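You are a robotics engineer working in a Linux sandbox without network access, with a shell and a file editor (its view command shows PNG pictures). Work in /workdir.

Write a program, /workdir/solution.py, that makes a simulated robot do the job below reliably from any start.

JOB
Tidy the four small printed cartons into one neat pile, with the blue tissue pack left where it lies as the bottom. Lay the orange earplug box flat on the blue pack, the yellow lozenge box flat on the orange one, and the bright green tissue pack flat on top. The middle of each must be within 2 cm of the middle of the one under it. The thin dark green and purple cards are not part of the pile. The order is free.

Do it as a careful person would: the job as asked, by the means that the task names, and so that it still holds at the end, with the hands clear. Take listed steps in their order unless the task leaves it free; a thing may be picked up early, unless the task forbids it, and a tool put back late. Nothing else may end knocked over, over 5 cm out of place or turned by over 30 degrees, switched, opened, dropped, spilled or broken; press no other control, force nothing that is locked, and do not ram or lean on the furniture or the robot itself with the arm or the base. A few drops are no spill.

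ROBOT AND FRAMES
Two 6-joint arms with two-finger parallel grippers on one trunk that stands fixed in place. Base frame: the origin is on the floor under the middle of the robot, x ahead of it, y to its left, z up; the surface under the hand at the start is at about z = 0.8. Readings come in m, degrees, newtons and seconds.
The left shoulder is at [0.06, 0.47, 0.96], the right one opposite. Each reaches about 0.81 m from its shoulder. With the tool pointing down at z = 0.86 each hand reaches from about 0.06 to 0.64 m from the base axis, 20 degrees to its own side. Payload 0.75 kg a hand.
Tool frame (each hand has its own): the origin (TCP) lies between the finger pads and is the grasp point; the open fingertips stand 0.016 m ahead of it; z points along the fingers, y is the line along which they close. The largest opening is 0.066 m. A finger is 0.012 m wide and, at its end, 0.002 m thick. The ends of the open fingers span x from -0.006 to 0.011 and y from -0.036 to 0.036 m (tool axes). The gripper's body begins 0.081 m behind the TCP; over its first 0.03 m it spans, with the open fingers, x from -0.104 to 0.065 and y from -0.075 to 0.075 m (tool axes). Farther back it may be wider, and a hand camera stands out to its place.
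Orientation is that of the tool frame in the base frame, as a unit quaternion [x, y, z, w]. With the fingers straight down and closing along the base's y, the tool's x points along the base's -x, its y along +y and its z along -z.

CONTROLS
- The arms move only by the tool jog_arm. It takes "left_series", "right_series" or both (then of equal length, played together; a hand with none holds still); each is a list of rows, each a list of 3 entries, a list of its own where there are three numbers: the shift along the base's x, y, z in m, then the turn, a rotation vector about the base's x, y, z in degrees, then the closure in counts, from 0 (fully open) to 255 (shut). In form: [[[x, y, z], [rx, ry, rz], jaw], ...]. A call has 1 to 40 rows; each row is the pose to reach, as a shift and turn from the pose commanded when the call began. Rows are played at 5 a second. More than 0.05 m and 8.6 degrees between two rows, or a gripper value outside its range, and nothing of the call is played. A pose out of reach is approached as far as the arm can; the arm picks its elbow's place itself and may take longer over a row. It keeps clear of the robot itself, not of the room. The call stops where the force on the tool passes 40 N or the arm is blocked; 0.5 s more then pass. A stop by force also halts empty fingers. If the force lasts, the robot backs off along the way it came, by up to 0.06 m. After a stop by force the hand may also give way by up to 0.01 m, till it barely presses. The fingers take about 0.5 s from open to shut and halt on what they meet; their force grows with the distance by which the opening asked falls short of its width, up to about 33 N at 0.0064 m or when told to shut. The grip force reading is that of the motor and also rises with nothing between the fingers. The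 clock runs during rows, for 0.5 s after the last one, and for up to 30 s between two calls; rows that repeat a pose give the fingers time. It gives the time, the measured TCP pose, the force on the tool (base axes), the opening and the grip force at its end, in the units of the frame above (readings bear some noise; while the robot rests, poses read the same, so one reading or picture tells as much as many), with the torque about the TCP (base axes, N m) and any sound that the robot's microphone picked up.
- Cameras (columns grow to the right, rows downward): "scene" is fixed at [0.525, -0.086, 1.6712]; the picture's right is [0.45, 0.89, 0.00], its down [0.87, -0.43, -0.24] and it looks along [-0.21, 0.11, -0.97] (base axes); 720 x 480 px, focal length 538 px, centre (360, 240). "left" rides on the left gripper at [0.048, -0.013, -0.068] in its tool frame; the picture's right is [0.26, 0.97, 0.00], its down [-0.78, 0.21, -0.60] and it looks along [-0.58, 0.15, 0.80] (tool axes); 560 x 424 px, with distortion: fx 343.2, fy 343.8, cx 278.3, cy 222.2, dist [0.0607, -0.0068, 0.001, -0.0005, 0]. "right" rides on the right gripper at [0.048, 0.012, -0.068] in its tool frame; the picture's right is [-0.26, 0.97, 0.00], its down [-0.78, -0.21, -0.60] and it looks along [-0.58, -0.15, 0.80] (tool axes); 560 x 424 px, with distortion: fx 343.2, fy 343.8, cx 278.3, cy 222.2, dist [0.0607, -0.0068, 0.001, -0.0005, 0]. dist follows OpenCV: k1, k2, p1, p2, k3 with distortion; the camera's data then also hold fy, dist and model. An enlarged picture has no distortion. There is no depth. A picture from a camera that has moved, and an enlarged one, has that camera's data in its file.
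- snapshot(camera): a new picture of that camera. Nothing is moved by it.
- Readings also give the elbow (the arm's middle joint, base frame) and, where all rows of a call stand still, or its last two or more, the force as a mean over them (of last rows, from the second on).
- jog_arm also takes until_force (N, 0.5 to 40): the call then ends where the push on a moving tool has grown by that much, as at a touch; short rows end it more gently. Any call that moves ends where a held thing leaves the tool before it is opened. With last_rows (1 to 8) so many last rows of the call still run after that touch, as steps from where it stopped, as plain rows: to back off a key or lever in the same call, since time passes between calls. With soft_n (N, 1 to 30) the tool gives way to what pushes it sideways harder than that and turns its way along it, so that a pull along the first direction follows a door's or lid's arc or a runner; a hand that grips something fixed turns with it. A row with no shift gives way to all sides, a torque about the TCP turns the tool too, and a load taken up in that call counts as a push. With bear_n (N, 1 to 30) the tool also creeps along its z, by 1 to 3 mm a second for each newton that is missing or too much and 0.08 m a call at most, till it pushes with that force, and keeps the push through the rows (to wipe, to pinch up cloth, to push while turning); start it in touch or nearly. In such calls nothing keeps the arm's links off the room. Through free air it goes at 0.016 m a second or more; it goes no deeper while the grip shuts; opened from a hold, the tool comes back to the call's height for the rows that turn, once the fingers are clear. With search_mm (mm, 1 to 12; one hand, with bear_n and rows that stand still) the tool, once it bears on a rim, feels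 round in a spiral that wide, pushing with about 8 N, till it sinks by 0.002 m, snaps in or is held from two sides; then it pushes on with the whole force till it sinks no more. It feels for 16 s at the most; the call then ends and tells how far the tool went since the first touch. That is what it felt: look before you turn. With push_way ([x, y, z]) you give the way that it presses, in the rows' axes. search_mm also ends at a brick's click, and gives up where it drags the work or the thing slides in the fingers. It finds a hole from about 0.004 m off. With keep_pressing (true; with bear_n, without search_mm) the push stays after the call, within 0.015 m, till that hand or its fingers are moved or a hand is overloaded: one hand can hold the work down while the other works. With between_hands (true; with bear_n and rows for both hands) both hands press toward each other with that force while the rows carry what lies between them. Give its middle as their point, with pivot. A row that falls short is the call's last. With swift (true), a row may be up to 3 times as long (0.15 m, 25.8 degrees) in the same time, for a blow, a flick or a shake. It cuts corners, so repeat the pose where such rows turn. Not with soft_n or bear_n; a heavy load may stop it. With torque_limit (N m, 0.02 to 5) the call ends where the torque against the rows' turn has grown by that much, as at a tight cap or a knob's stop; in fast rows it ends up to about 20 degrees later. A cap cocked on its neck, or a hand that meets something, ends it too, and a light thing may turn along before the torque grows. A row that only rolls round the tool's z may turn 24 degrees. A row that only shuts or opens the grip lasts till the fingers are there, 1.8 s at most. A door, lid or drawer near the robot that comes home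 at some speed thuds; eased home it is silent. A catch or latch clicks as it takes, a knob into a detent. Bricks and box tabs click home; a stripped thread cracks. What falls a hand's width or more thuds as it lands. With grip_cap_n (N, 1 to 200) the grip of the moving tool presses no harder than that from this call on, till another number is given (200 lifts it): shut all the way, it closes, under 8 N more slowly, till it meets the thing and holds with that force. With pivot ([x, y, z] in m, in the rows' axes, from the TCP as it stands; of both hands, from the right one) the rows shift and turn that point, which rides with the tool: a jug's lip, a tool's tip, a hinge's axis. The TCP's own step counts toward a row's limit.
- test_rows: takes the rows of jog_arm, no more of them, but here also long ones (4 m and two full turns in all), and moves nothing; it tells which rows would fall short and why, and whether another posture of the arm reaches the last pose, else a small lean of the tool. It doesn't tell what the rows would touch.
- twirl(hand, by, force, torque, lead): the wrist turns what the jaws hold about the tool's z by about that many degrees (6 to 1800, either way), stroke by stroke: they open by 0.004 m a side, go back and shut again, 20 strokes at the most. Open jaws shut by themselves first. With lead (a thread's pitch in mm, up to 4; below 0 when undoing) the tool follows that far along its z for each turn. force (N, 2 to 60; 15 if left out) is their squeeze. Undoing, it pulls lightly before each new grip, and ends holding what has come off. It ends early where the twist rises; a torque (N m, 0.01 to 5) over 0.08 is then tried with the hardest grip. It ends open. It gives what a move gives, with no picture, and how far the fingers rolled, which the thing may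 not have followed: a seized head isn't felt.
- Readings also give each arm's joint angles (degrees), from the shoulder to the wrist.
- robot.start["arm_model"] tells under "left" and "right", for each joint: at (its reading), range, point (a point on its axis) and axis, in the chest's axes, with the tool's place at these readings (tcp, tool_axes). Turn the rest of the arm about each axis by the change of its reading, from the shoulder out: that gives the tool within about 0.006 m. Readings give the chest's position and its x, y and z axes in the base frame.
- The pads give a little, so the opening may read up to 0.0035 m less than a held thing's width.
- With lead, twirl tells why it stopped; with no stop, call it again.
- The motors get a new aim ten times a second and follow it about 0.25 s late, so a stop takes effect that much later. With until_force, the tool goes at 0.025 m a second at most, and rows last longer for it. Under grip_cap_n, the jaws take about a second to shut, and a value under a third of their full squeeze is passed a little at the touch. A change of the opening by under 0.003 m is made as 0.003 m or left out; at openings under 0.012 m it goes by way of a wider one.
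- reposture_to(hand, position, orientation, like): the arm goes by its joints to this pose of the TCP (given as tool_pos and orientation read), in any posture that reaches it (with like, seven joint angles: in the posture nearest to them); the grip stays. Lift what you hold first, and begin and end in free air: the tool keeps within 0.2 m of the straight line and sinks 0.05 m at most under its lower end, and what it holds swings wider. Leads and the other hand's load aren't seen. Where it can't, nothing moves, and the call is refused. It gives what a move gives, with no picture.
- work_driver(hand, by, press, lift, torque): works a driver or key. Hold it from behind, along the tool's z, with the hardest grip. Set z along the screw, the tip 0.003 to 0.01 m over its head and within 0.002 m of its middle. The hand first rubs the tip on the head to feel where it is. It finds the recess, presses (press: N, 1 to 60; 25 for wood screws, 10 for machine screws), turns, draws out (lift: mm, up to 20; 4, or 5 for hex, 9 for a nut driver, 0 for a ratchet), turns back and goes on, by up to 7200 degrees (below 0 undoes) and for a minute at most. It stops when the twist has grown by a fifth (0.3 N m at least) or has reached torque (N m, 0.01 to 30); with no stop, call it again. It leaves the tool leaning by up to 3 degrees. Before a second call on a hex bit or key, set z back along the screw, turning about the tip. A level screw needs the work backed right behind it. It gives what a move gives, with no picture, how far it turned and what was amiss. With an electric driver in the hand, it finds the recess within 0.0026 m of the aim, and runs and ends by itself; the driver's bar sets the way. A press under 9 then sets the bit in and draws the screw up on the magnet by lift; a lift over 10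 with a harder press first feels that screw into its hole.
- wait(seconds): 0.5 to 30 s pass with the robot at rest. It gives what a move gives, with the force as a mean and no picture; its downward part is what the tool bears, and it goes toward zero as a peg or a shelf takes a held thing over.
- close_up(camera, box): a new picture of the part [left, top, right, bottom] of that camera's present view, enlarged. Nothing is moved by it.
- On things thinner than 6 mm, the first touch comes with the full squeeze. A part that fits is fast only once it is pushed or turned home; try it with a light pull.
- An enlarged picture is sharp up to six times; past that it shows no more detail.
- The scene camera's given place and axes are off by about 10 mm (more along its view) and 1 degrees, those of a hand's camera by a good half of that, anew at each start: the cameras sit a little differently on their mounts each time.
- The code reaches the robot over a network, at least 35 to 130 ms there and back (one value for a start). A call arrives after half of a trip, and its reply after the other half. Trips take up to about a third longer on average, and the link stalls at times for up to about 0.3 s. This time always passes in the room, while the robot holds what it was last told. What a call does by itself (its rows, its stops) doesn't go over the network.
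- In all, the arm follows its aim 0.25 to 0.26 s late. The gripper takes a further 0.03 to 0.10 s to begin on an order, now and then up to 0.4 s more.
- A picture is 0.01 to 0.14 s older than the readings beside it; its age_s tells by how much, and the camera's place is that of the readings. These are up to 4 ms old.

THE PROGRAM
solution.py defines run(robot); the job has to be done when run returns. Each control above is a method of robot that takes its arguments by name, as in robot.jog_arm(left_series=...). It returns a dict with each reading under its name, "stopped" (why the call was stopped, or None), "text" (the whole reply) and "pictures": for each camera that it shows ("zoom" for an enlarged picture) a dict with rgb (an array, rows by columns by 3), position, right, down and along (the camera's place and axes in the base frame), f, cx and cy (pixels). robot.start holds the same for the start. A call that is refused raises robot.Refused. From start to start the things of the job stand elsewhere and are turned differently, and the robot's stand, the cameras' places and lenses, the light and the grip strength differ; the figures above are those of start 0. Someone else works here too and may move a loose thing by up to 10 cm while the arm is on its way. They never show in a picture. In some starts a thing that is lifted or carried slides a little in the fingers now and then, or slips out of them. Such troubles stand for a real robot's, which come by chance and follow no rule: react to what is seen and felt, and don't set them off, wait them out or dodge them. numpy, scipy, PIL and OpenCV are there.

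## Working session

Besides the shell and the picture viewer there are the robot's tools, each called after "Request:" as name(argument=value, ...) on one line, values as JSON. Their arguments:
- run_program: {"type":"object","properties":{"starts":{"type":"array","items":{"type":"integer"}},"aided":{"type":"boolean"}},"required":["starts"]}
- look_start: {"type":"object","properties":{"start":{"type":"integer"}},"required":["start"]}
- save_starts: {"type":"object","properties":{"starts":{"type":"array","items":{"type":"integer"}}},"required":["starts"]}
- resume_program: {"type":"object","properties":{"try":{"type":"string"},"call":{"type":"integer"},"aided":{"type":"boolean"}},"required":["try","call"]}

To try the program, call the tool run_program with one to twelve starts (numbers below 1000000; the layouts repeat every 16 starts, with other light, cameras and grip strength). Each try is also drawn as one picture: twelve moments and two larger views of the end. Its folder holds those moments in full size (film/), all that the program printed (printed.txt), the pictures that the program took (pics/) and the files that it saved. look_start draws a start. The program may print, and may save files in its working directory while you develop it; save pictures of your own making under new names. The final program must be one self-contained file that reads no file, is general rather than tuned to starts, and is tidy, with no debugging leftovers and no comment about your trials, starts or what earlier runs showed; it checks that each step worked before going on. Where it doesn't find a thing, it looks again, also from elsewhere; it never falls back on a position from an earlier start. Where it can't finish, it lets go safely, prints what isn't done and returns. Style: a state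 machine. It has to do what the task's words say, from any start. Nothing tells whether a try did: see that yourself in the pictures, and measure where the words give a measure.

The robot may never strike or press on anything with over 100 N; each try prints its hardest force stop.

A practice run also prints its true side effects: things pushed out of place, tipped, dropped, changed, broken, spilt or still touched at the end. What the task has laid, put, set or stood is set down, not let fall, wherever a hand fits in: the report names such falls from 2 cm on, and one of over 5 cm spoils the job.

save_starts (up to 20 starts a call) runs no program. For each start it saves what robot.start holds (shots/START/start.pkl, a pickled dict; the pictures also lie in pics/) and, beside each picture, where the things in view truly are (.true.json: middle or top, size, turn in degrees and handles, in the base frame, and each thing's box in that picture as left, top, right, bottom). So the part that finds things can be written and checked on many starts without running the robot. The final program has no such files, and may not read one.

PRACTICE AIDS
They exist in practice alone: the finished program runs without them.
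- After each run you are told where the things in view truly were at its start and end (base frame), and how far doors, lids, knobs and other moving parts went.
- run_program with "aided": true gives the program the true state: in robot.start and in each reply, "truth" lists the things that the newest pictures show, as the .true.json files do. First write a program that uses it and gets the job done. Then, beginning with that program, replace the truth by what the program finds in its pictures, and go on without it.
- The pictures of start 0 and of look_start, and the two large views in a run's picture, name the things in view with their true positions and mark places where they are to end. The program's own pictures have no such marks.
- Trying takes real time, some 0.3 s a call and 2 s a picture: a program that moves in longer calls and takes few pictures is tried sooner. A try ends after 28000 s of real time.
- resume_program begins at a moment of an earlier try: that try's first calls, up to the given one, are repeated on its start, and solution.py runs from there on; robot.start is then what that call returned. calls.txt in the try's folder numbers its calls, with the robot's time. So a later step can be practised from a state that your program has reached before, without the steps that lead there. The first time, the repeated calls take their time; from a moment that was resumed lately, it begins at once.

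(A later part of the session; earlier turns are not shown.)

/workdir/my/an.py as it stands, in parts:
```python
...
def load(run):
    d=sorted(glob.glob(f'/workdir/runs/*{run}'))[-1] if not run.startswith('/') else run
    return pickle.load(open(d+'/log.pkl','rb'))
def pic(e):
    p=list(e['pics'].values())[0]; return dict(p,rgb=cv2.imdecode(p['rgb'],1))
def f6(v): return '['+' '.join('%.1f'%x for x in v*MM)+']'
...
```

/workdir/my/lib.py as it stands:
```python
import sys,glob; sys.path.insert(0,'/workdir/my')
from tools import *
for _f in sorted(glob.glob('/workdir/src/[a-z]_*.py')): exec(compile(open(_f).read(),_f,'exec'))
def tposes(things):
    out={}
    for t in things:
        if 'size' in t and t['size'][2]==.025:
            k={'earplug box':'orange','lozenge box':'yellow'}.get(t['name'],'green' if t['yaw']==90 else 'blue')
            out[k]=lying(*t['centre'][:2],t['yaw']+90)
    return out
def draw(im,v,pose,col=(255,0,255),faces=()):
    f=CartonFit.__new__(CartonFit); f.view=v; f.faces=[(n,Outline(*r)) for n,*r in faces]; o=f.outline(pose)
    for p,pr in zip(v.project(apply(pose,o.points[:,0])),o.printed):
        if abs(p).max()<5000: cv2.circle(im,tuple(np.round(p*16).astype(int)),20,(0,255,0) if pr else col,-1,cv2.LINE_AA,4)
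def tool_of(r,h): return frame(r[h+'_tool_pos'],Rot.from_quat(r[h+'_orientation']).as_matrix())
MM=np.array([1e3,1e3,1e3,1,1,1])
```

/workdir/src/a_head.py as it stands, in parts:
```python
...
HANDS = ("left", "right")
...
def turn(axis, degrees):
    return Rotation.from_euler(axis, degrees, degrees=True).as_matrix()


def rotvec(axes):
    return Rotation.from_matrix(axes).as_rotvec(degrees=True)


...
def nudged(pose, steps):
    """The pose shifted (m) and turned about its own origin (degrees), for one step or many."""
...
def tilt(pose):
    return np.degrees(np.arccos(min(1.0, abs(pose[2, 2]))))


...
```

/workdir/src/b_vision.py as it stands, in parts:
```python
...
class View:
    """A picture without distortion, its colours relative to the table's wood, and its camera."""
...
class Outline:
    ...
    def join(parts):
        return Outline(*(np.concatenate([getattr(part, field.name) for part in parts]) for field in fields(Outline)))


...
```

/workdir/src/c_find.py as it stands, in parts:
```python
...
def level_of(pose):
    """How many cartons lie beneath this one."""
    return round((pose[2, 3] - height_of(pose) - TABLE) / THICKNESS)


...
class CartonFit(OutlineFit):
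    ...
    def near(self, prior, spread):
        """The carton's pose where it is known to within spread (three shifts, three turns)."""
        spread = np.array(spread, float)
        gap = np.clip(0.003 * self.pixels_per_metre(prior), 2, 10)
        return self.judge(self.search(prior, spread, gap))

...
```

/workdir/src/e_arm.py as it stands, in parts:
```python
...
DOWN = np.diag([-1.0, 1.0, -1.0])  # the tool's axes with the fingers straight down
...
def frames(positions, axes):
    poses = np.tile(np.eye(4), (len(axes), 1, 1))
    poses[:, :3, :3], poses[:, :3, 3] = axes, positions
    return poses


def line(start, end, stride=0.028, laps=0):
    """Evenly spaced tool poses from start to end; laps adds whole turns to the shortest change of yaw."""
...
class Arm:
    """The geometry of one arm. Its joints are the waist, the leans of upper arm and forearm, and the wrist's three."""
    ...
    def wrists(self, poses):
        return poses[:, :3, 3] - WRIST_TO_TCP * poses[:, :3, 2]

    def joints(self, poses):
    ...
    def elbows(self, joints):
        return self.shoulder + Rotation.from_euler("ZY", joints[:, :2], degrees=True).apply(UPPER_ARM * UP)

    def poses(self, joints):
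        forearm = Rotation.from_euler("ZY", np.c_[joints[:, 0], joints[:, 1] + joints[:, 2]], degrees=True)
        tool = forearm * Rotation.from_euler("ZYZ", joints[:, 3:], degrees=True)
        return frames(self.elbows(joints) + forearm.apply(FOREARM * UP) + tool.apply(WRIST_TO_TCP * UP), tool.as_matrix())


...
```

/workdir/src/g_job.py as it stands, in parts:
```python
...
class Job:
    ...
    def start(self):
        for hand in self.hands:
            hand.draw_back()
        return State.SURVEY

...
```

```bash
cd /workdir/my; cat > q2.py <<'EOF'
from an import *
L=load(sys.argv[1]); lo,hi=map(int,sys.argv[2:4]); h=sys.argv[4]; prev=None
arm=Arm(np.array([0.06,0.47*(1 if h=='left' else -1),0.96]))
for e in L:
    if e['kind']!='call' or e['name']!='jog_arm': continue
    r=e['reply']
    if lo<=e['n']<=hi and h+'_series' in e['args']:
        A,B=tool_of(prev,h),tool_of(r,h); S=e['args'][h+'_series']; st=np.r_[S[-1][0],S[-1][1]]
        q=arm.joints(np.array([A,B,nudged(A,st)])); j=np.array(r[h+'_joint angles'])
        print(e['n'],len(S),'reach %.3f'%np.linalg.norm(arm.wrists(B[None])[0]-arm.shoulder),'cmd',(q[2]-q[0]).round(2),'mov',(q[1]-q[0]).round(2),'read',(j-prev[h+'_joint angles']).round(1), f6(st))
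    prev=r
EOF
python q2.py 011_start1 226 237 right; python q2.py 011_start1 163 170 right;  python q2.py 010_start0 83 104 left; python - <<'EOF'
from an import *
import collections
# how many single-row settle calls and how large the remaining errors are
for run in sorted(glob.glob('/workdir/runs/01*')):
    L=load(run); c=collections.Counter(e['name'] for e in L if e['kind']=='call'); f=[e for e in L if e['kind']=='follow' and e['rows']==1 and e['state'] in('approach','sight_base','align','carry','park')]
    print(run[-10:],dict(c),len(f))
EOF
```

```text
226 8 reach 0.322 cmd [-32.03  10.91  -7.08   1.49 -15.96  -7.45] mov [-32.12  10.81  -6.41   1.58 -15.69  -8.01] read [-32.1  10.9   0.   -6.5   1.5 -15.7  -7.8] [144.0 90.5 -7.2 12.3 0.4 -25.4]
227 8 reach 0.409 cmd [-13.47  22.12 -21.25  -8.76 -14.64  20.91] mov [-13.33  22.18 -20.69  -9.43 -14.96  21.51] read [-13.4  22.2   0.  -20.7  -9.3 -14.9  21.2] [163.5 101.7 -8.7 12.9 -6.3 -28.9]
228 8 reach 0.553 cmd [ -3.05  31.94 -45.85 -23.18   9.99  36.23] mov [ -2.65  33.13 -46.97 -23.52   9.94  36.6 ] read [ -2.7  33.1   0.  -47.1 -23.3  10.   36.5] [164.8 101.4 -7.9 8.1 -11.0 -29.2]
229 2 reach 0.552 cmd [-0.4  -2.89  1.82  0.49 -0.91 -0.54] mov [-0.36 -0.23  0.5   0.51  0.04 -0.53] read [-0.3 -0.2  0.   0.5  0.2  0.  -0.4] [0.2 -4.0 20.5 1.6 -0.6 0.4]
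230 2 reach 0.552 cmd [-0.04 -1.69  0.92 -0.3  -0.72  0.31] mov [-0.01 -1.29  0.27 -0.22 -0.31  0.26] read [-0.1 -1.3  0.   0.3  0.1 -0.3  0.1] [0.0 -0.4 14.0 1.2 -0.8 0.1]
231 2 reach 0.548 cmd [-0.03  2.02  0.35  0.1  -0.24 -0.2 ] mov [-0.2   0.08  1.73 -0.13 -1.12 -0.01] read [-0.2  0.   0.   1.9 -0.2 -1.2  0.2] [-1.3 -1.7 -24.9 -1.9 1.2 0.2]
232 2 reach 0.551 cmd [ 0.39  0.98 -2.08  0.33  1.27 -0.18] mov [ 0.26 -0.07 -1.47  0.32  0.97 -0.16] read [ 0.3  0.   0.  -1.6  0.2  1.1 -0.2] [-0.8 5.3 1.3 -0.0 0.1 -0.2]
234 3 reach 0.533 cmd [-2.03 -5.2   8.9   5.61 -8.37 -1.14] mov [-1.7  -2.91  7.63  5.16 -7.32 -0.93] read [-1.7 -2.9  0.   7.6  5.1 -7.4 -0.9] [-5.8 -10.5 2.7 6.0 2.9 1.3]
235 2 reach 0.531 cmd [-0.12  1.41  0.57  0.44 -0.66 -0.17] mov [-0.13  0.    0.96  0.71 -1.   -0.16] read [-0.1  0.   0.   1.1  0.7 -1.1 -0.2] [-1.5 -1.6 -18.9 -1.0 1.1 0.1]
237 3 reach 0.530 cmd [-1.55  3.14  0.47  0.37 -5.81 -3.08] mov [-1.58  2.07  0.24  0.66 -5.59 -3.32] read [-1.6  2.1  0.   0.1  0.7 -5.4 -3.3] [13.3 1.9 -28.6 0.4 -1.0 3.0]
163 8 reach 0.504 cmd [ -4.87  25.51 -28.88 -19.95 -13.39  30.33] mov [ -4.7   25.42 -28.76 -20.51 -12.99  30.84] read [ -4.7  25.4   0.  -28.8 -20.6 -13.   30.8] [170.5 93.4 4.4 14.4 -10.5 -23.0]
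164 8 reach 0.541 cmd [ -0.32  21.29 -12.68 -30.2   -8.7   34.84] mov [ -0.56  21.61 -13.89 -30.54  -8.55  35.24] read [ -0.5  21.6   0.  -13.9 -30.2  -8.6  35. ] [71.0 38.3 -105.2 4.1 -5.5 -9.8]
166 2 reach 0.548 cmd [-0.04  2.8  -3.87 -1.58 -0.7   3.2 ] mov [ 0.09  2.6  -2.83 -1.51 -0.52  3.23] read [ 0.1  2.6  0.  -2.8 -1.7 -0.5  3.4] [8.8 10.6 -1.9 2.6 -0.6 -0.8]
167 2 reach 0.549 cmd [-0.12  0.2  -0.64 -0.07 -0.18 -0.07] mov [-0.03  0.41 -0.67 -0.46 -0.41  0.25] read [ 0.   0.4  0.  -0.7 -0.4 -0.4  0.2] [2.4 1.2 2.8 0.4 -0.4 0.1]
168 2 reach 0.548 cmd [-0.1  -1.92  1.03  0.53  0.62 -0.46] mov [-0.03  0.    0.49 -0.39  0.07  0.41] read [-0.1  0.   0.   0.4 -0.4  0.1  0.5] [-0.6 -4.2 14.1 0.3 -0.2 -0.4]
169 2 reach 0.550 cmd [-0.07 -0.95 -0.86  0.84  0.32 -0.74] mov [ 0.01 -0.09 -0.66  1.3   0.52 -1.4 ] read [ 0.   0.   0.  -0.7  1.5  0.5 -1.7] [2.5 1.8 16.9 1.2 -0.8 -0.2]
83 8 reach 0.574 cmd [  4.61  37.13 -57.09  10.71  30.82 -27.44] mov [  4.51  38.07 -57.92  10.75  31.13 -27.09] read [ -4.5  38.    0.  -58.  -10.7  31.2  27.1] [142.5 -76.6 -13.0 -0.7 -10.9 39.9]
85 2 reach 0.570 cmd [-0.61 -2.27  3.52  2.9  -3.87 -2.35] mov [-0.23  0.16  2.36  2.85 -3.38 -2.19] read [ 0.2  0.1  0.   2.5 -2.9 -3.6  2.3] [2.2 -4.5 9.8 -1.7 -3.5 -1.5]
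86 2 reach 0.569 cmd [-0.26 -1.43  0.77  0.06 -0.28 -0.16] mov [-0.34 -1.15  0.56  0.2  -0.26 -0.29] read [ 0.3 -1.2  0.   0.6 -0.1 -0.3  0.2] [-2.2 -1.5 10.4 -0.8 -0.5 -0.3]
87 2 reach 0.569 cmd [ 0.38  2.21 -0.49 -0.26  0.51  0.25] mov [ 0.11 -0.08  0.15 -0.38  0.31  0.16] read [ 0.   0.   0.   0.1  0.2  0.4 -0.1] [1.3 4.8 -20.4 1.9 1.2 0.5]
88 2 reach 0.569 cmd [ 0.14  1.3  -0.85  0.36 -0.52 -0.07] mov [-0.04  0.81 -0.17  0.67 -0.15 -0.37] read [ 0.   0.9  0.  -0.3 -0.5 -0.1  0.3] [3.4 -1.9 -7.8 0.1 -0.2 -0.2]
89 2 reach 0.570 cmd [ 0.11 -2.   -0.08 -0.56 -0.01  0.48] mov [ 0.12 -0.02 -0.4  -0.32 -0.45  0.45] read [-0.1  0.   0.  -0.5  0.3 -0.3 -0.5] [0.6 -1.8 19.7 -1.8 -0.4 -0.2]
91 7 reach 0.425 cmd [  3.29 -27.94  52.42   6.11 -31.22   2.92] mov [  3.77 -28.77  51.21   2.66 -30.35   5.53] read [ -3.8 -28.8   0.   51.3  -2.7 -30.5  -5.5] [-53.5 105.8 -14.5 1.1 3.0 -20.3]
92 2 reach 0.421 cmd [-0.68  3.    0.21  3.31 -0.86 -2.78] mov [-0.33  0.55  0.93  3.82 -1.07 -2.77] read [ 0.3  0.5  0.   1.  -3.8 -1.1  2.8] [-0.4 -1.7 -21.5 1.9 -0.6 -0.8]
93 2 reach 0.424 cmd [-0.23  1.63 -1.41 -0.65  0.6   0.32] mov [-0.23  1.83 -0.84 -0.64  0.27  0.28] read [ 0.2  1.8  0.  -0.8  0.6  0.2 -0.3] [0.4 -4.4 -7.0 0.6 0.6 0.2]
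94 2 reach 0.424 cmd [ 0.2  -2.22  0.65  0.23 -0.21 -0.25] mov [ 0.05 -0.24  0.16  0.45 -0.16 -0.43] read [ 0.1 -0.1  0.   0.  -0.4  0.1  0.5] [1.4 1.1 15.4 -1.5 -1.0 0.2]
96 3 reach 0.421 cmd [-1.3   3.54  0.58  5.14 -2.77 -4.81] mov [-1.08  1.34  0.79  5.18 -2.91 -4.76] read [ 1.   1.3  0.   0.8 -5.2 -3.   4.8] [-3.7 -9.4 -25.8 0.6 -1.2 -2.1]
97 2 reach 0.422 cmd [-0.1   0.78 -1.09 -0.15  0.78  0.11] mov [-0.05  0.98 -0.32 -0.04  0.24 -0.13] read [ 0.   0.9  0.  -0.3  0.1  0.1 -0.1] [2.0 -2.4 -1.0 0.4 -0.1 0.4]
99 3 reach 0.428 cmd [ 1.45  2.69 -1.51  1.74 -2.16 -1.16] mov [ 1.06  2.64 -1.64  1.61 -1.46 -0.95] read [-1.   2.7  0.  -1.7 -1.6 -1.2  1.1] [13.8 -2.8 -12.9 -0.7 -0.3 -0.0]
100 2 reach 0.428 cmd [ 0.08  0.06  1.12  0.06 -0.3  -0.15] mov [ 0.27  0.14  0.05 -0.37 -0.35  0.15] read [-0.3  0.1  0.   0.2  0.2 -0.5 -0.1] [-3.2 5.4 -6.3 0.7 0.6 -0.0]
101 2 reach 0.425 cmd [-0.4  -0.85  0.68  0.43  0.14 -0.3 ] mov [-0.07  0.02  0.74  0.26  0.01 -0.24] read [ 0.1  0.   0.   0.7 -0.2 -0.1  0.1] [-3.1 0.1 4.3 -0.0 -0.4 -0.3]
102 2 reach 0.427 cmd [-0.21 -1.07 -1.06  0.16  0.09 -0.07] mov [-0.37 -0.04 -0.38  0.36  0.16  0.  ] read [ 0.4  0.   0.  -0.4 -0.4  0.2  0.1] [3.5 -8.3 15.1 -1.7 -1.2 -0.2]
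104 5 reach 0.432 cmd [ 2.29  5.19 -1.99  1.37 -2.67 -0.85] mov [ 2.16  3.1  -1.45  1.32 -2.87 -0.67] read [-2.2  3.1  0.  -1.4 -1.4 -2.8  0.8] [16.2 4.1 -33.6 0.6 1.2 0.5]
010_start0 {'jog_arm': 128, 'snapshot': 37, 'close_up': 15} 23
010_start6 {'jog_arm': 117, 'snapshot': 33, 'close_up': 13} 19
011_start1 {'jog_arm': 230, 'snapshot': 53, 'close_up': 21} 50
011_start2 {'jog_arm': 66, 'snapshot': 14, 'close_up': 13} 3
011_start3 {'jog_arm': 106, 'snapshot': 33, 'close_up': 13} 9
011_start4 {'jog_arm': 48, 'snapshot': 13, 'close_up': 3} 2
011_start5 {'jog_arm': 74, 'snapshot': 17, 'close_up': 5} 15
011_start7 {'jog_arm': 117, 'snapshot': 33, 'close_up': 13} 16
011_start8 {'jog_arm': 80, 'snapshot': 21, 'close_up': 12} 1
```

```bash
cd /workdir/my; cat > t_fric4.py <<'EOF'
from an import *
import matplotlib; matplotlib.use('Agg')
EOF
python t_fric4.py 2>&1 | tail -1; cat > t_fric4.py <<'EOF'
from an import *
def series(run):
    L=load(run); out={'left':[],'right':[]}; C={}; prev=None
    n=int(run.split('start')[-1]); 
    for e in L:
        if e['kind']!='call' or e['name']!='jog_arm': continue
        r=e['reply']; h='left' if 'left_series' in e['args'] else 'right'
        if prev is None:
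            prev=start(n); C={k:tool_of(prev,k) for k in HANDS}
        arm=Arm(np.array([0.06,0.47*(1 if h=='left' else -1),0.96])+np.array(r['chest position'])-(0,0,.96))
        S=e['args'][h+'_series']; C0=C[h]; C[h]=nudged(C[h],np.r_[S[-1][0],S[-1][1]]); B=tool_of(r,h)
        if r['stopped']: C[h]=B
        Cp=nudged(C0,np.r_[S[-3][0],S[-3][1]]) if len(S)>2 else C0
        q=arm.joints(np.array([tool_of(prev,h),B,C0,C[h],Cp]))
        out[h].append(dict(n=e['n'],state=e['state'],rows=len(S),q0=q[0],q=q[1],c0=q[2],c=q[3],cp=q[4],reachC=np.linalg.norm(arm.wrists(C[h][None])[0]-arm.shoulder),T=B,sh=arm.shoulder,stop=r['stopped'],F=r[h+'_wrist_force']))
        prev=r
    return out
if __name__=='__main__':
    W=np.full((900,1500,3),255,np.uint8); cols=[(255,0,0),(0,0,255),(160,160,160)]
    for ri,run in enumerate(['010_start0','011_start1','011_start7']):
        for h,S in series(run).items():
            for s in S:
                if s['state'] in('set_down','grasp','release','recover'): continue
                q=s['q']; a1,a2=np.radians(q[1]),np.radians(q[1]+q[2]); 
                for k,(j,x) in enumerate(((1,np.linalg.norm(s['T'][:2,3]-.2*s['T'][:2,2]-s['sh'][:2])),(2,np.sin(a2)*.3+.1))):
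                    d=q[j]-s['q0'][j]; c=cols[0 if d>.15 else 1 if d<-.15 else 2]
                    p=(int(ri*500+x*750),int(k*450+225-(s['c'][j]-q[j])*40))
                    cv2.circle(W,p,3,c,-1 if h=='right' else 1)
        for k in(0,1):
            for v in range(-5,6): cv2.line(W,(ri*500,k*450+225-v*40),(ri*500+490,k*450+225-v*40),(220,220,220) if v else (0,0,0),1)
    Image.fromarray(W).save('a.png')
EOF
python t_fric4.py
```

```text
ModuleNotFoundError: No module named 'matplotlib'
```

View /workdir/my/a.png

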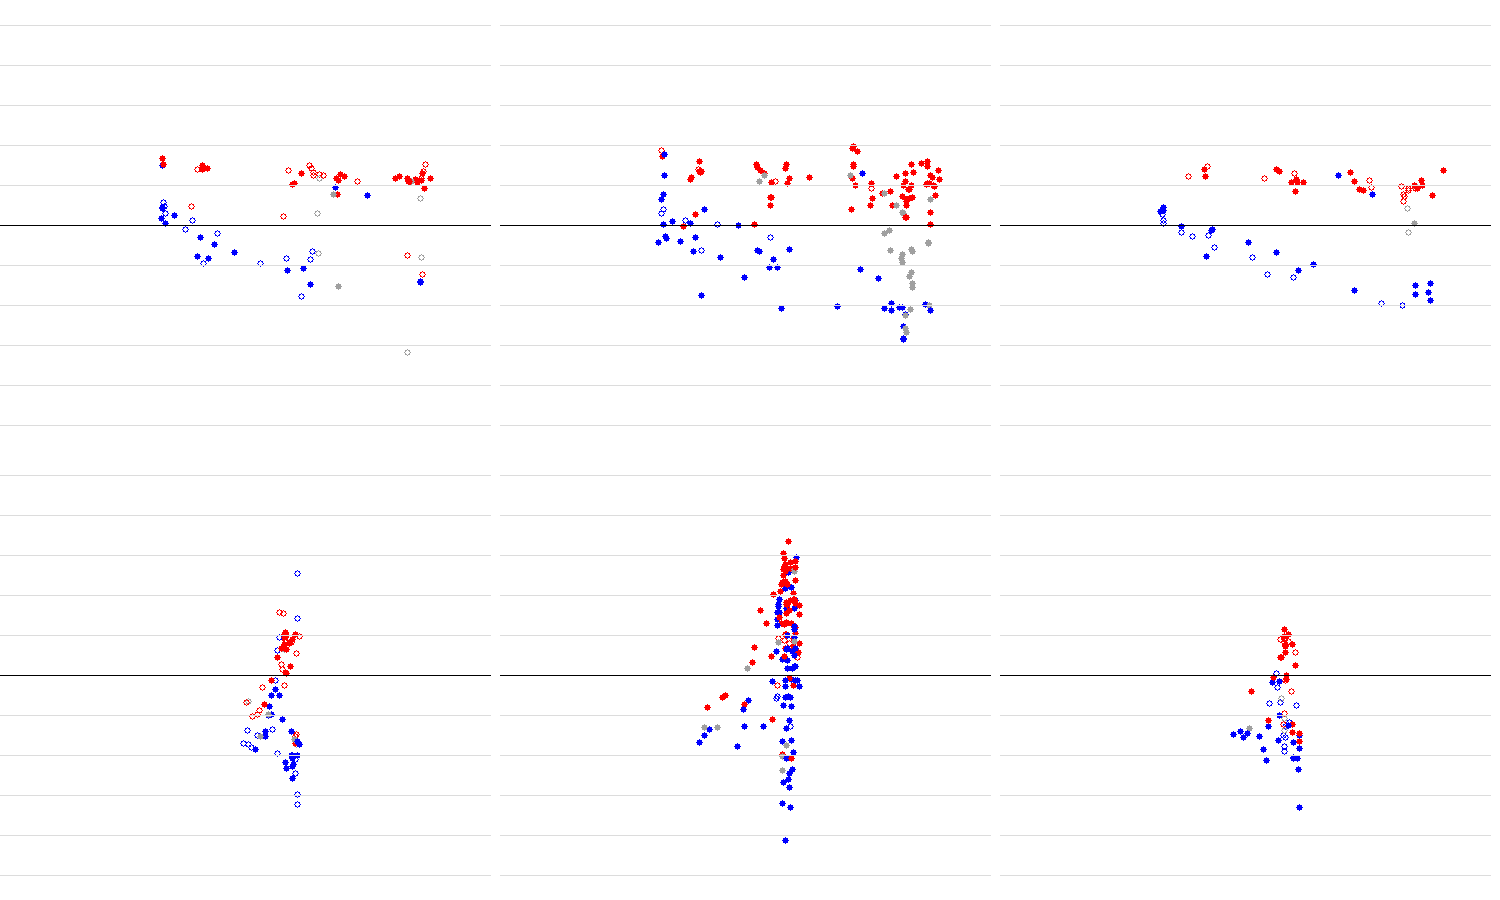

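```bash
cd /workdir/my; cat > t_fric5.py <<'EOF'
from t_fric4 import *
from scipy.optimize import least_squares
def prep(run,h):
    L=load(run); prev=start(int(run.split('start')[-1])); C=tool_of(prev,h); out=[]; C00=C
    for e in L:
        if e['kind']!='call' or e['name']!='jog_arm': continue
        r=e['reply']
        if h+'_series' in e['args']:
            if r['stopped']: break
            S=e['args'][h+'_series']; C0=C; C=nudged(C,np.r_[S[-1][0],S[-1][1]])
            Cp=nudged(C0,np.r_[S[-3][0],S[-3][1]]) if len(S)>2 else C0
            out.append((C,Cp,tool_of(r,h),tool_of(prev,h),e['state'] not in('set_down','grasp','release','recover'),len(S)))
        prev=r
    arm=Arm(np.array([0.06,0.47*(1 if h=='left' else -1),0.96])+np.array(r['chest position'])-(0,0,.96))
    return arm,C00,[np.array(x) for x in zip(*out)]
def torques(arm,q):
    T=arm.poses(q); w=arm.wrists(T); el=arm.elbows(q); u=np.c_[np.cos(np.radians(q[:,0])),np.sin(np.radians(q[:,0]))]
    r=lambda p,o:((p[:,:2]-o[...,:2])*u).sum(1); g=T[:,:3,3]-.11*T[:,:3,2]
    return .6*r(g,arm.shoulder)+.4*r(el,arm.shoulder),r(g,el),r(g,w)
for run in ['010_start0','010_start6','011_start3','011_start7','011_start5','011_start8','011_start1']:
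  for h in HANDS:
    arm,C00,(C,Cp,B,A,ok,n)=prep(run,h)
    if len(C)<30: continue
    q,q0=arm.joints(B),arm.joints(A); t1,t2,t3=torques(arm,q)
    def parts(x):
        sh=lambda P:frames(P[:,:3,3]+x[:3]/1000,P[:,:3,:3]@turn('xyz',x[3:6]))
        c=arm.joints(sh(C)); d=np.where(n[:,None]>3,c-arm.joints(sh(Cp)),q-q0); return c-q,np.sign(d),(abs(d)>.25)&ok[:,None]&(abs(q-q0)>.25)
    _,s,m=parts(np.zeros(6))
    def res(x):
        e=parts(x)[0]; p=x[6:]
        M=np.c_[s[:,0]*p[0], p[1]*t1+s[:,1]*(p[2]+p[3]*abs(t1)), p[4]*t2+s[:,2]*(p[5]+p[6]*abs(t2)), s[:,3]*p[7], p[8]*t3+s[:,4]*p[9], s[:,5]*p[10]]
        return np.where(m,e-M,0)
    f=least_squares(lambda x:res(x).ravel(),np.zeros(17),loss='soft_l1',f_scale=.15); R=res(f.x)
    print(run[-6:],h[0],len(C),'off',f.x[:6].round(1),'p',f.x[6:].round(2),'rms',np.sqrt((R**2).sum(0)/m.sum(0)).round(2),'ori0',rotvec(DOWN.T@C00[:3,:3]@turn('xyz',f.x[3:6])).round(1))
EOF
python t_fric5.py
```

```text
start0 l 50 off [-0.1  0.7  8.3  1.  -0.6 -0.1] p [ 0.14 -3.74  0.34  2.22 -1.1  -1.3   6.17  0.13 -5.45  0.24  0.04] rms [0.15 0.15 0.29 0.26 0.21 0.19] ori0 [ 0.5 -0.1 -0.1]
start0 r 78 off [ 0.5  0.4  8.7 -0.9 -0.9  0. ] p [ 0.22 -3.76  0.48  2.05 -1.35  0.8  -0.96  0.15 -0.71  0.19  0.2 ] rms [0.19 0.19 0.26 0.23 0.2  0.32] ori0 [-0.4 -0.4  0.4]
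start6 l 47 off [ 0.4 -0.6  9.1  1.1 -0.8 -0. ] p [ 0.15 -3.66  0.42  1.78 -1.57  1.34 -3.23  0.06  0.76  0.17  0.14] rms [0.09 0.12 0.22 0.12 0.15 0.21] ori0 [ 0.5 -0.2 -0. ]
start6 r 70 off [-0.8 -1.1  7.3 -0.8 -0.6 -0.1] p [ 0.22 -3.93  0.47  1.68 -1.27  0.4   0.29  0.12  7.99  0.25  0.27] rms [0.16 0.18 0.21 0.13 0.19 0.2 ] ori0 [-0.5 -0.2 -0.2]
start3 l 39 off [ 0.6 -0.2  9.8  1.  -0.8 -0. ] p [ 0.14 -4.46  0.64  1.69 -0.47  0.35 -0.05  0.14 -7.29  0.28  0.22] rms [0.17 0.17 0.18 0.15 0.22 0.23] ori0 [ 0.6 -0.5 -0. ]
start3 r 67 off [-0.1 -0.4  6.9 -0.8 -0.5 -0. ] p [ 0.17 -3.7   0.44  1.8  -1.43 -0.47  3.21  0.17  5.56  0.2   0.27] rms [0.21 0.24 0.3  0.16 0.26 0.27] ori0 [-0.4 -0.1 -0.2]
start7 l 43 off [ 0.8 -0.9  8.5  0.9 -0.7 -0.1] p [ 0.22 -3.7   0.4   2.28 -1.41  1.68 -4.28  0.08 -2.34  0.18  0.11] rms [0.11 0.14 0.2  0.14 0.17 0.15] ori0 [ 0.5 -0.2  0.1]
start7 r 74 off [ 0.5  0.8  9.  -0.9 -0.9  0.2] p [ 0.11 -3.52  0.37  1.88 -1.97  1.46 -3.73  0.08  3.11  0.19  0.12] rms [0.16 0.18 0.29 0.32 0.22 0.4 ] ori0 [-0.2 -0.1  0.5]
start5 r 63 off [-1.4 -1.4  5.7 -0.8 -0.5  0. ] p [ 0.17 -3.9   0.6   1.5   0.06 -0.5   3.1   0.18 -5.39  0.25 -0.  ] rms [0.26 0.24 0.39 0.27 0.28 0.43] ori0 [-0.3 -0.2 -0.1]
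start8 r 76 off [ 17.9 -80.2  -6.8   4.    0.8   5.8] p [  7.72  -7.93  12.02 -24.96  18.26 -35.37 131.43  -1.71 273.94  -3.67  -0.48] rms [10.97 16.91 19.58 82.9  21.48 69.03] ori0 [4.2 1.6 5.6]
start1 r 60 off [-0.4 -0.3  9.2 -1.  -0.8 -0. ] p [ 0.2  -4.23  0.45  2.38 -1.3   0.14  1.05  0.01  1.06  0.18  0.05] rms [0.2  0.49 0.5  0.56 0.27 0.56] ori0 [-0.4 -0.3 -0.2]
```

```bash
cd /workdir/my; python q2.py 011_start8 62 76 right; python - <<'EOF'
from an import *
L=load('011_start8')
for e in L:
    if e['kind']=='call' and e['name']=='jog_arm' and 63<=e['n']<=82: r=e['reply']; print(e['n'],e['state'],r['right_joint angles'],r['right_tool_pos'],r['stopped'])
print({k:(v['range'],) if 0 else v for k,v in start(0)['arm_model']['right'].items() if k in('range',)})
EOF
grep -n -E "^ *(6[6-9]|7[0-3])[ .:]" ../runs/011_start8/calls.txt | cut -c1-250
```

```text
63 8 reach 0.277 cmd [-42.54  -1.03   4.06  11.91 -18.89 -34.64] mov [-42.41  -1.18   3.33  11.78 -18.11 -34.39] read [-42.3  -1.1   0.    3.3  11.7 -18.1 -34.2] [151.3 39.2 -4.9 18.3 3.2 -14.1]
64 7 reach 0.303 cmd [-24.63  19.02  -7.12  37.3  -19.53 -42.58] mov [-24.43  18.86  -5.57  38.35 -20.15 -43.51] read [-24.5  18.9   0.   -5.7  38.1 -20.  -43.5] [156.6 48.3 -13.7 20.5 -3.0 -13.5]
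65 7 reach 0.358 cmd [ -8.07  23.5  -11.32  53.95  -1.34 -50.4 ] mov [ -7.66  23.52 -12.38  54.11  -1.94 -50.27] read [ -7.6  23.5   0.  -12.4  54.3  -2.3 -50.2] [123.2 34.4 -46.3 14.9 -4.0 -11.1]
67 3 reach 0.370 cmd [-0.68  3.09 -3.51  5.25  1.81 -1.69] mov [-0.66  2.97 -2.86  4.45  1.49 -0.61] read [-0.7  3.   0.  -2.8  4.4  1.6 -0.7] [21.3 9.2 3.1 4.0 0.4 -2.4]
69 9 reach 0.360 cmd [  32.43    3.24   -7.43 -204.66   -0.87  251.87] mov [ 15.38  -1.53   2.43  66.85 -15.44 -44.68] read [ 15.3  -1.6   0.    2.5  66.9 -15.3 -44.7] [-62.5 89.7 0.0 -0.3 2.6 -38.4]
71 3 reach 0.360 cmd [0. 0. 0. 0. 0. 0.] mov [ 0.08 -0.    0.03  0.72  0.21 -0.35] read [ 0.1  0.   0.   0.   0.7  0.  -0.3] [0.0 0.0 0.0 0.0 0.0 0.0]
72 6 reach 0.325 cmd [ -0.16 -11.61   8.75  -1.04  -1.47   0.95] mov [  0.05 -11.33   7.84  -0.15  -1.76   0.39] read [  0.  -11.3   0.    7.8  -0.3  -1.6   0.5] [-28.4 -31.4 40.8 1.0 -0.9 -0.0]
73 2 reach 0.328 cmd [-0.   -1.71 -1.38 -0.94 -2.38  0.96] mov [-0.04 -1.53 -0.57 -3.95 -2.07  3.2 ] read [ 0.  -1.6  0.  -0.6 -3.8 -2.2  3.1] [2.6 2.7 16.8 0.5 -0.5 0.0]
74 8 reach 0.342 cmd [  -9.3     8.5   -25.7  -140.85   30.3   119.23] mov [ -1.54  -0.87  -3.09 -40.56  -4.35  38.76] read [ -1.5  -0.8   0.   -3.  -39.9  -4.3  38.1] [23.1 -2.6 -4.2 -20.6 14.0 23.8]
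76 8 reach 0.345 cmd [  -8.28    9.73  -26.77 -103.39   39.61   81.34] mov [ -0.56  -0.04  -0.68 -15.94   0.19  15.39] read [ -0.6   0.    0.   -0.7 -16.6   0.2  16. ] [26.0 -5.7 0.0 -20.9 11.7 23.7]
63 sight_base [64.0, -23.8, 0.0, 136.8, 11.4, 50.6, -33.1] [0.1501, -0.2164, 0.9527] None
64 sight_base [39.5, -4.9, 0.0, 131.1, 49.5, 30.6, -76.6] [0.3008, -0.1714, 0.9322] None
65 sight_base [31.9, 18.6, 0.0, 118.7, 103.8, 28.3, -126.8] [0.4283, -0.1324, 0.8911] None
67 sight_base [31.2, 21.6, 0.0, 115.9, 108.2, 29.9, -127.5] [0.446, -0.1257, 0.8899] None
69 approach [46.5, 20.0, 0.0, 118.4, 175.1, 14.6, -172.2] [0.4172, -0.0869, 0.886] None
71 recover [46.6, 20.0, 0.0, 118.4, 175.8, 14.6, -172.5] [0.4173, -0.0866, 0.8865] None
72 recover [46.6, 8.7, 0.0, 126.2, 175.5, 13.0, -172.0] [0.3912, -0.1141, 0.9302] None
73 recover [46.6, 7.1, 0.0, 125.6, 171.7, 10.8, -168.9] [0.3898, -0.1131, 0.9407] None
74 park [45.1, 6.3, 0.0, 122.6, 131.8, 6.5, -130.8] [0.3936, -0.1111, 0.9509] None
76 park [44.5, 6.3, 0.0, 121.9, 115.2, 6.7, -114.8] [0.3945, -0.1112, 0.9521] None
78 park [36.4, 14.2, 0.0, 91.8, 26.9, 51.4, -47.0] [0.4216, -0.116, 0.9854] None
79 park [40.6, 33.9, 0.0, 56.0, 4.0, 88.8, -60.5] [0.4468, -0.1199, 0.9777] None
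80 park [52.8, 4.8, 0.0, 99.1, -0.3, 75.4, -52.2] [0.2894, -0.169, 0.9822] None
81 park [74.0, -16.4, 0.0, 122.1, -0.4, 74.0, -31.3] [0.1336, -0.2182, 0.9834] None
82 park [107.9, -23.0, 0.0, 134.1, -0.9, 69.0, 3.1] [-0.0042, -0.2623, 0.9519] None
{'range': [[-175.0, 175.0], [-104.0, 70.0], [0.0, 0.0], [2.0, 178.0], [-175.0, 175.0], [-105.0, 126.0], [-175.0, 175.0]]}
66:66 91.1 s snapshot
67:67 92.7 s jog_arm
68:68 92.7 s snapshot
69:69 95.0 s jog_arm
70:70 96.2 s jog_arm
71:71 98.0 s jog_arm
72:72 99.0 s jog_arm
73:73 100.5 s jog_arm
```

```bash
cd /workdir/my; cat > t_depth.py <<'EOF'
from an import *
for run in sorted(glob.glob('/workdir/runs/01*')):
    L=load(run); out=[]; seen=set()
    for e in L:
        if e['kind']=='near' and e['state'] in('plan','align') and e['spread'][0]<.002:
            key=(e['name'],round(e['prior'][2,3],3))
            if key in seen: continue
            seen.add(key)
            c=[c for c in L if c['kind']=='call' and c['n']==e['n']][0]; v=View(pic(c)); v.pose=e['cam']
            f=CartonFit(v,e['name']); s=f.near(e['prior'],(.006,.006,.015,.3,.3,1)); s2=f.near(e['prior'],(.006,.006,.015,6,6,2))
            out.append('%s%d:%.0f/%.0f,t%.0f(%.2f)'%(e['name'][0],level_of(e['prior']),1e3*(s.pose[2,3]-e['prior'][2,3]),1e3*(s2.pose[2,3]-e['prior'][2,3]),tilt(s2.pose),s.support))
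    print(run[-6:],' '.join(out))
EOF
time python t_depth.py
```

```text
start0 y0:-3/-3,t3(0.86) o0:1/2,t2(0.95) b0:1/-7,t9(0.89) o1:2/2,t2(0.91) g0:-3/-10,t5(0.79) y2:2/2,t1(0.87)
start6 b0:-9/-10,t3(0.98) o0:-9/-9,t1(0.89) y0:-9/-7,t1(0.94) o1:-6/-6,t2(0.96) g0:-36/-20,t7(0.82) y2:-7/-6,t3(0.98)
start1 y0:-0/0,t1(0.91) o0:-2/1,t1(0.84) b0:-22/-13,t9(0.83) o1:-5/-5,t0(0.94) g0:-5/-10,t8(0.74) y2:-4/-5,t1(0.87)
start2 y0:4/-0,t7(0.86) o0:10/7,t3(0.89) b0:3/2,t3(0.94)
start3 y0:-15/-15,t2(0.89) o0:-9/-2,t9(0.82) b0:-19/-19,t4(0.89) o1:-13/-13,t1(0.92) g0:-15/-15,t7(0.78) y2:-10/-14,t4(0.86)
start4 o0:-8/-7,t1(0.87) b0:-10/-9,t1(0.91)
start5 b0:-19/-25,t5(0.84) o0:-14/-10,t2(0.93)
start7 b0:7/5,t5(0.90) o0:19/19,t1(0.89) y0:8/13,t3(0.87) o1:24/24,t1(0.91) g0:13/0,t12(0.77) y2:24/12,t8(0.85)
start8 b0:-9/-7,t1(1.01) o0:-14/-13,t1(0.87) y0:-8/-4,t2(0.93) o1:-6/-4,t1(0.98)
real	0m11.521s
user	0m11.756s
sys	0m0.216s
```

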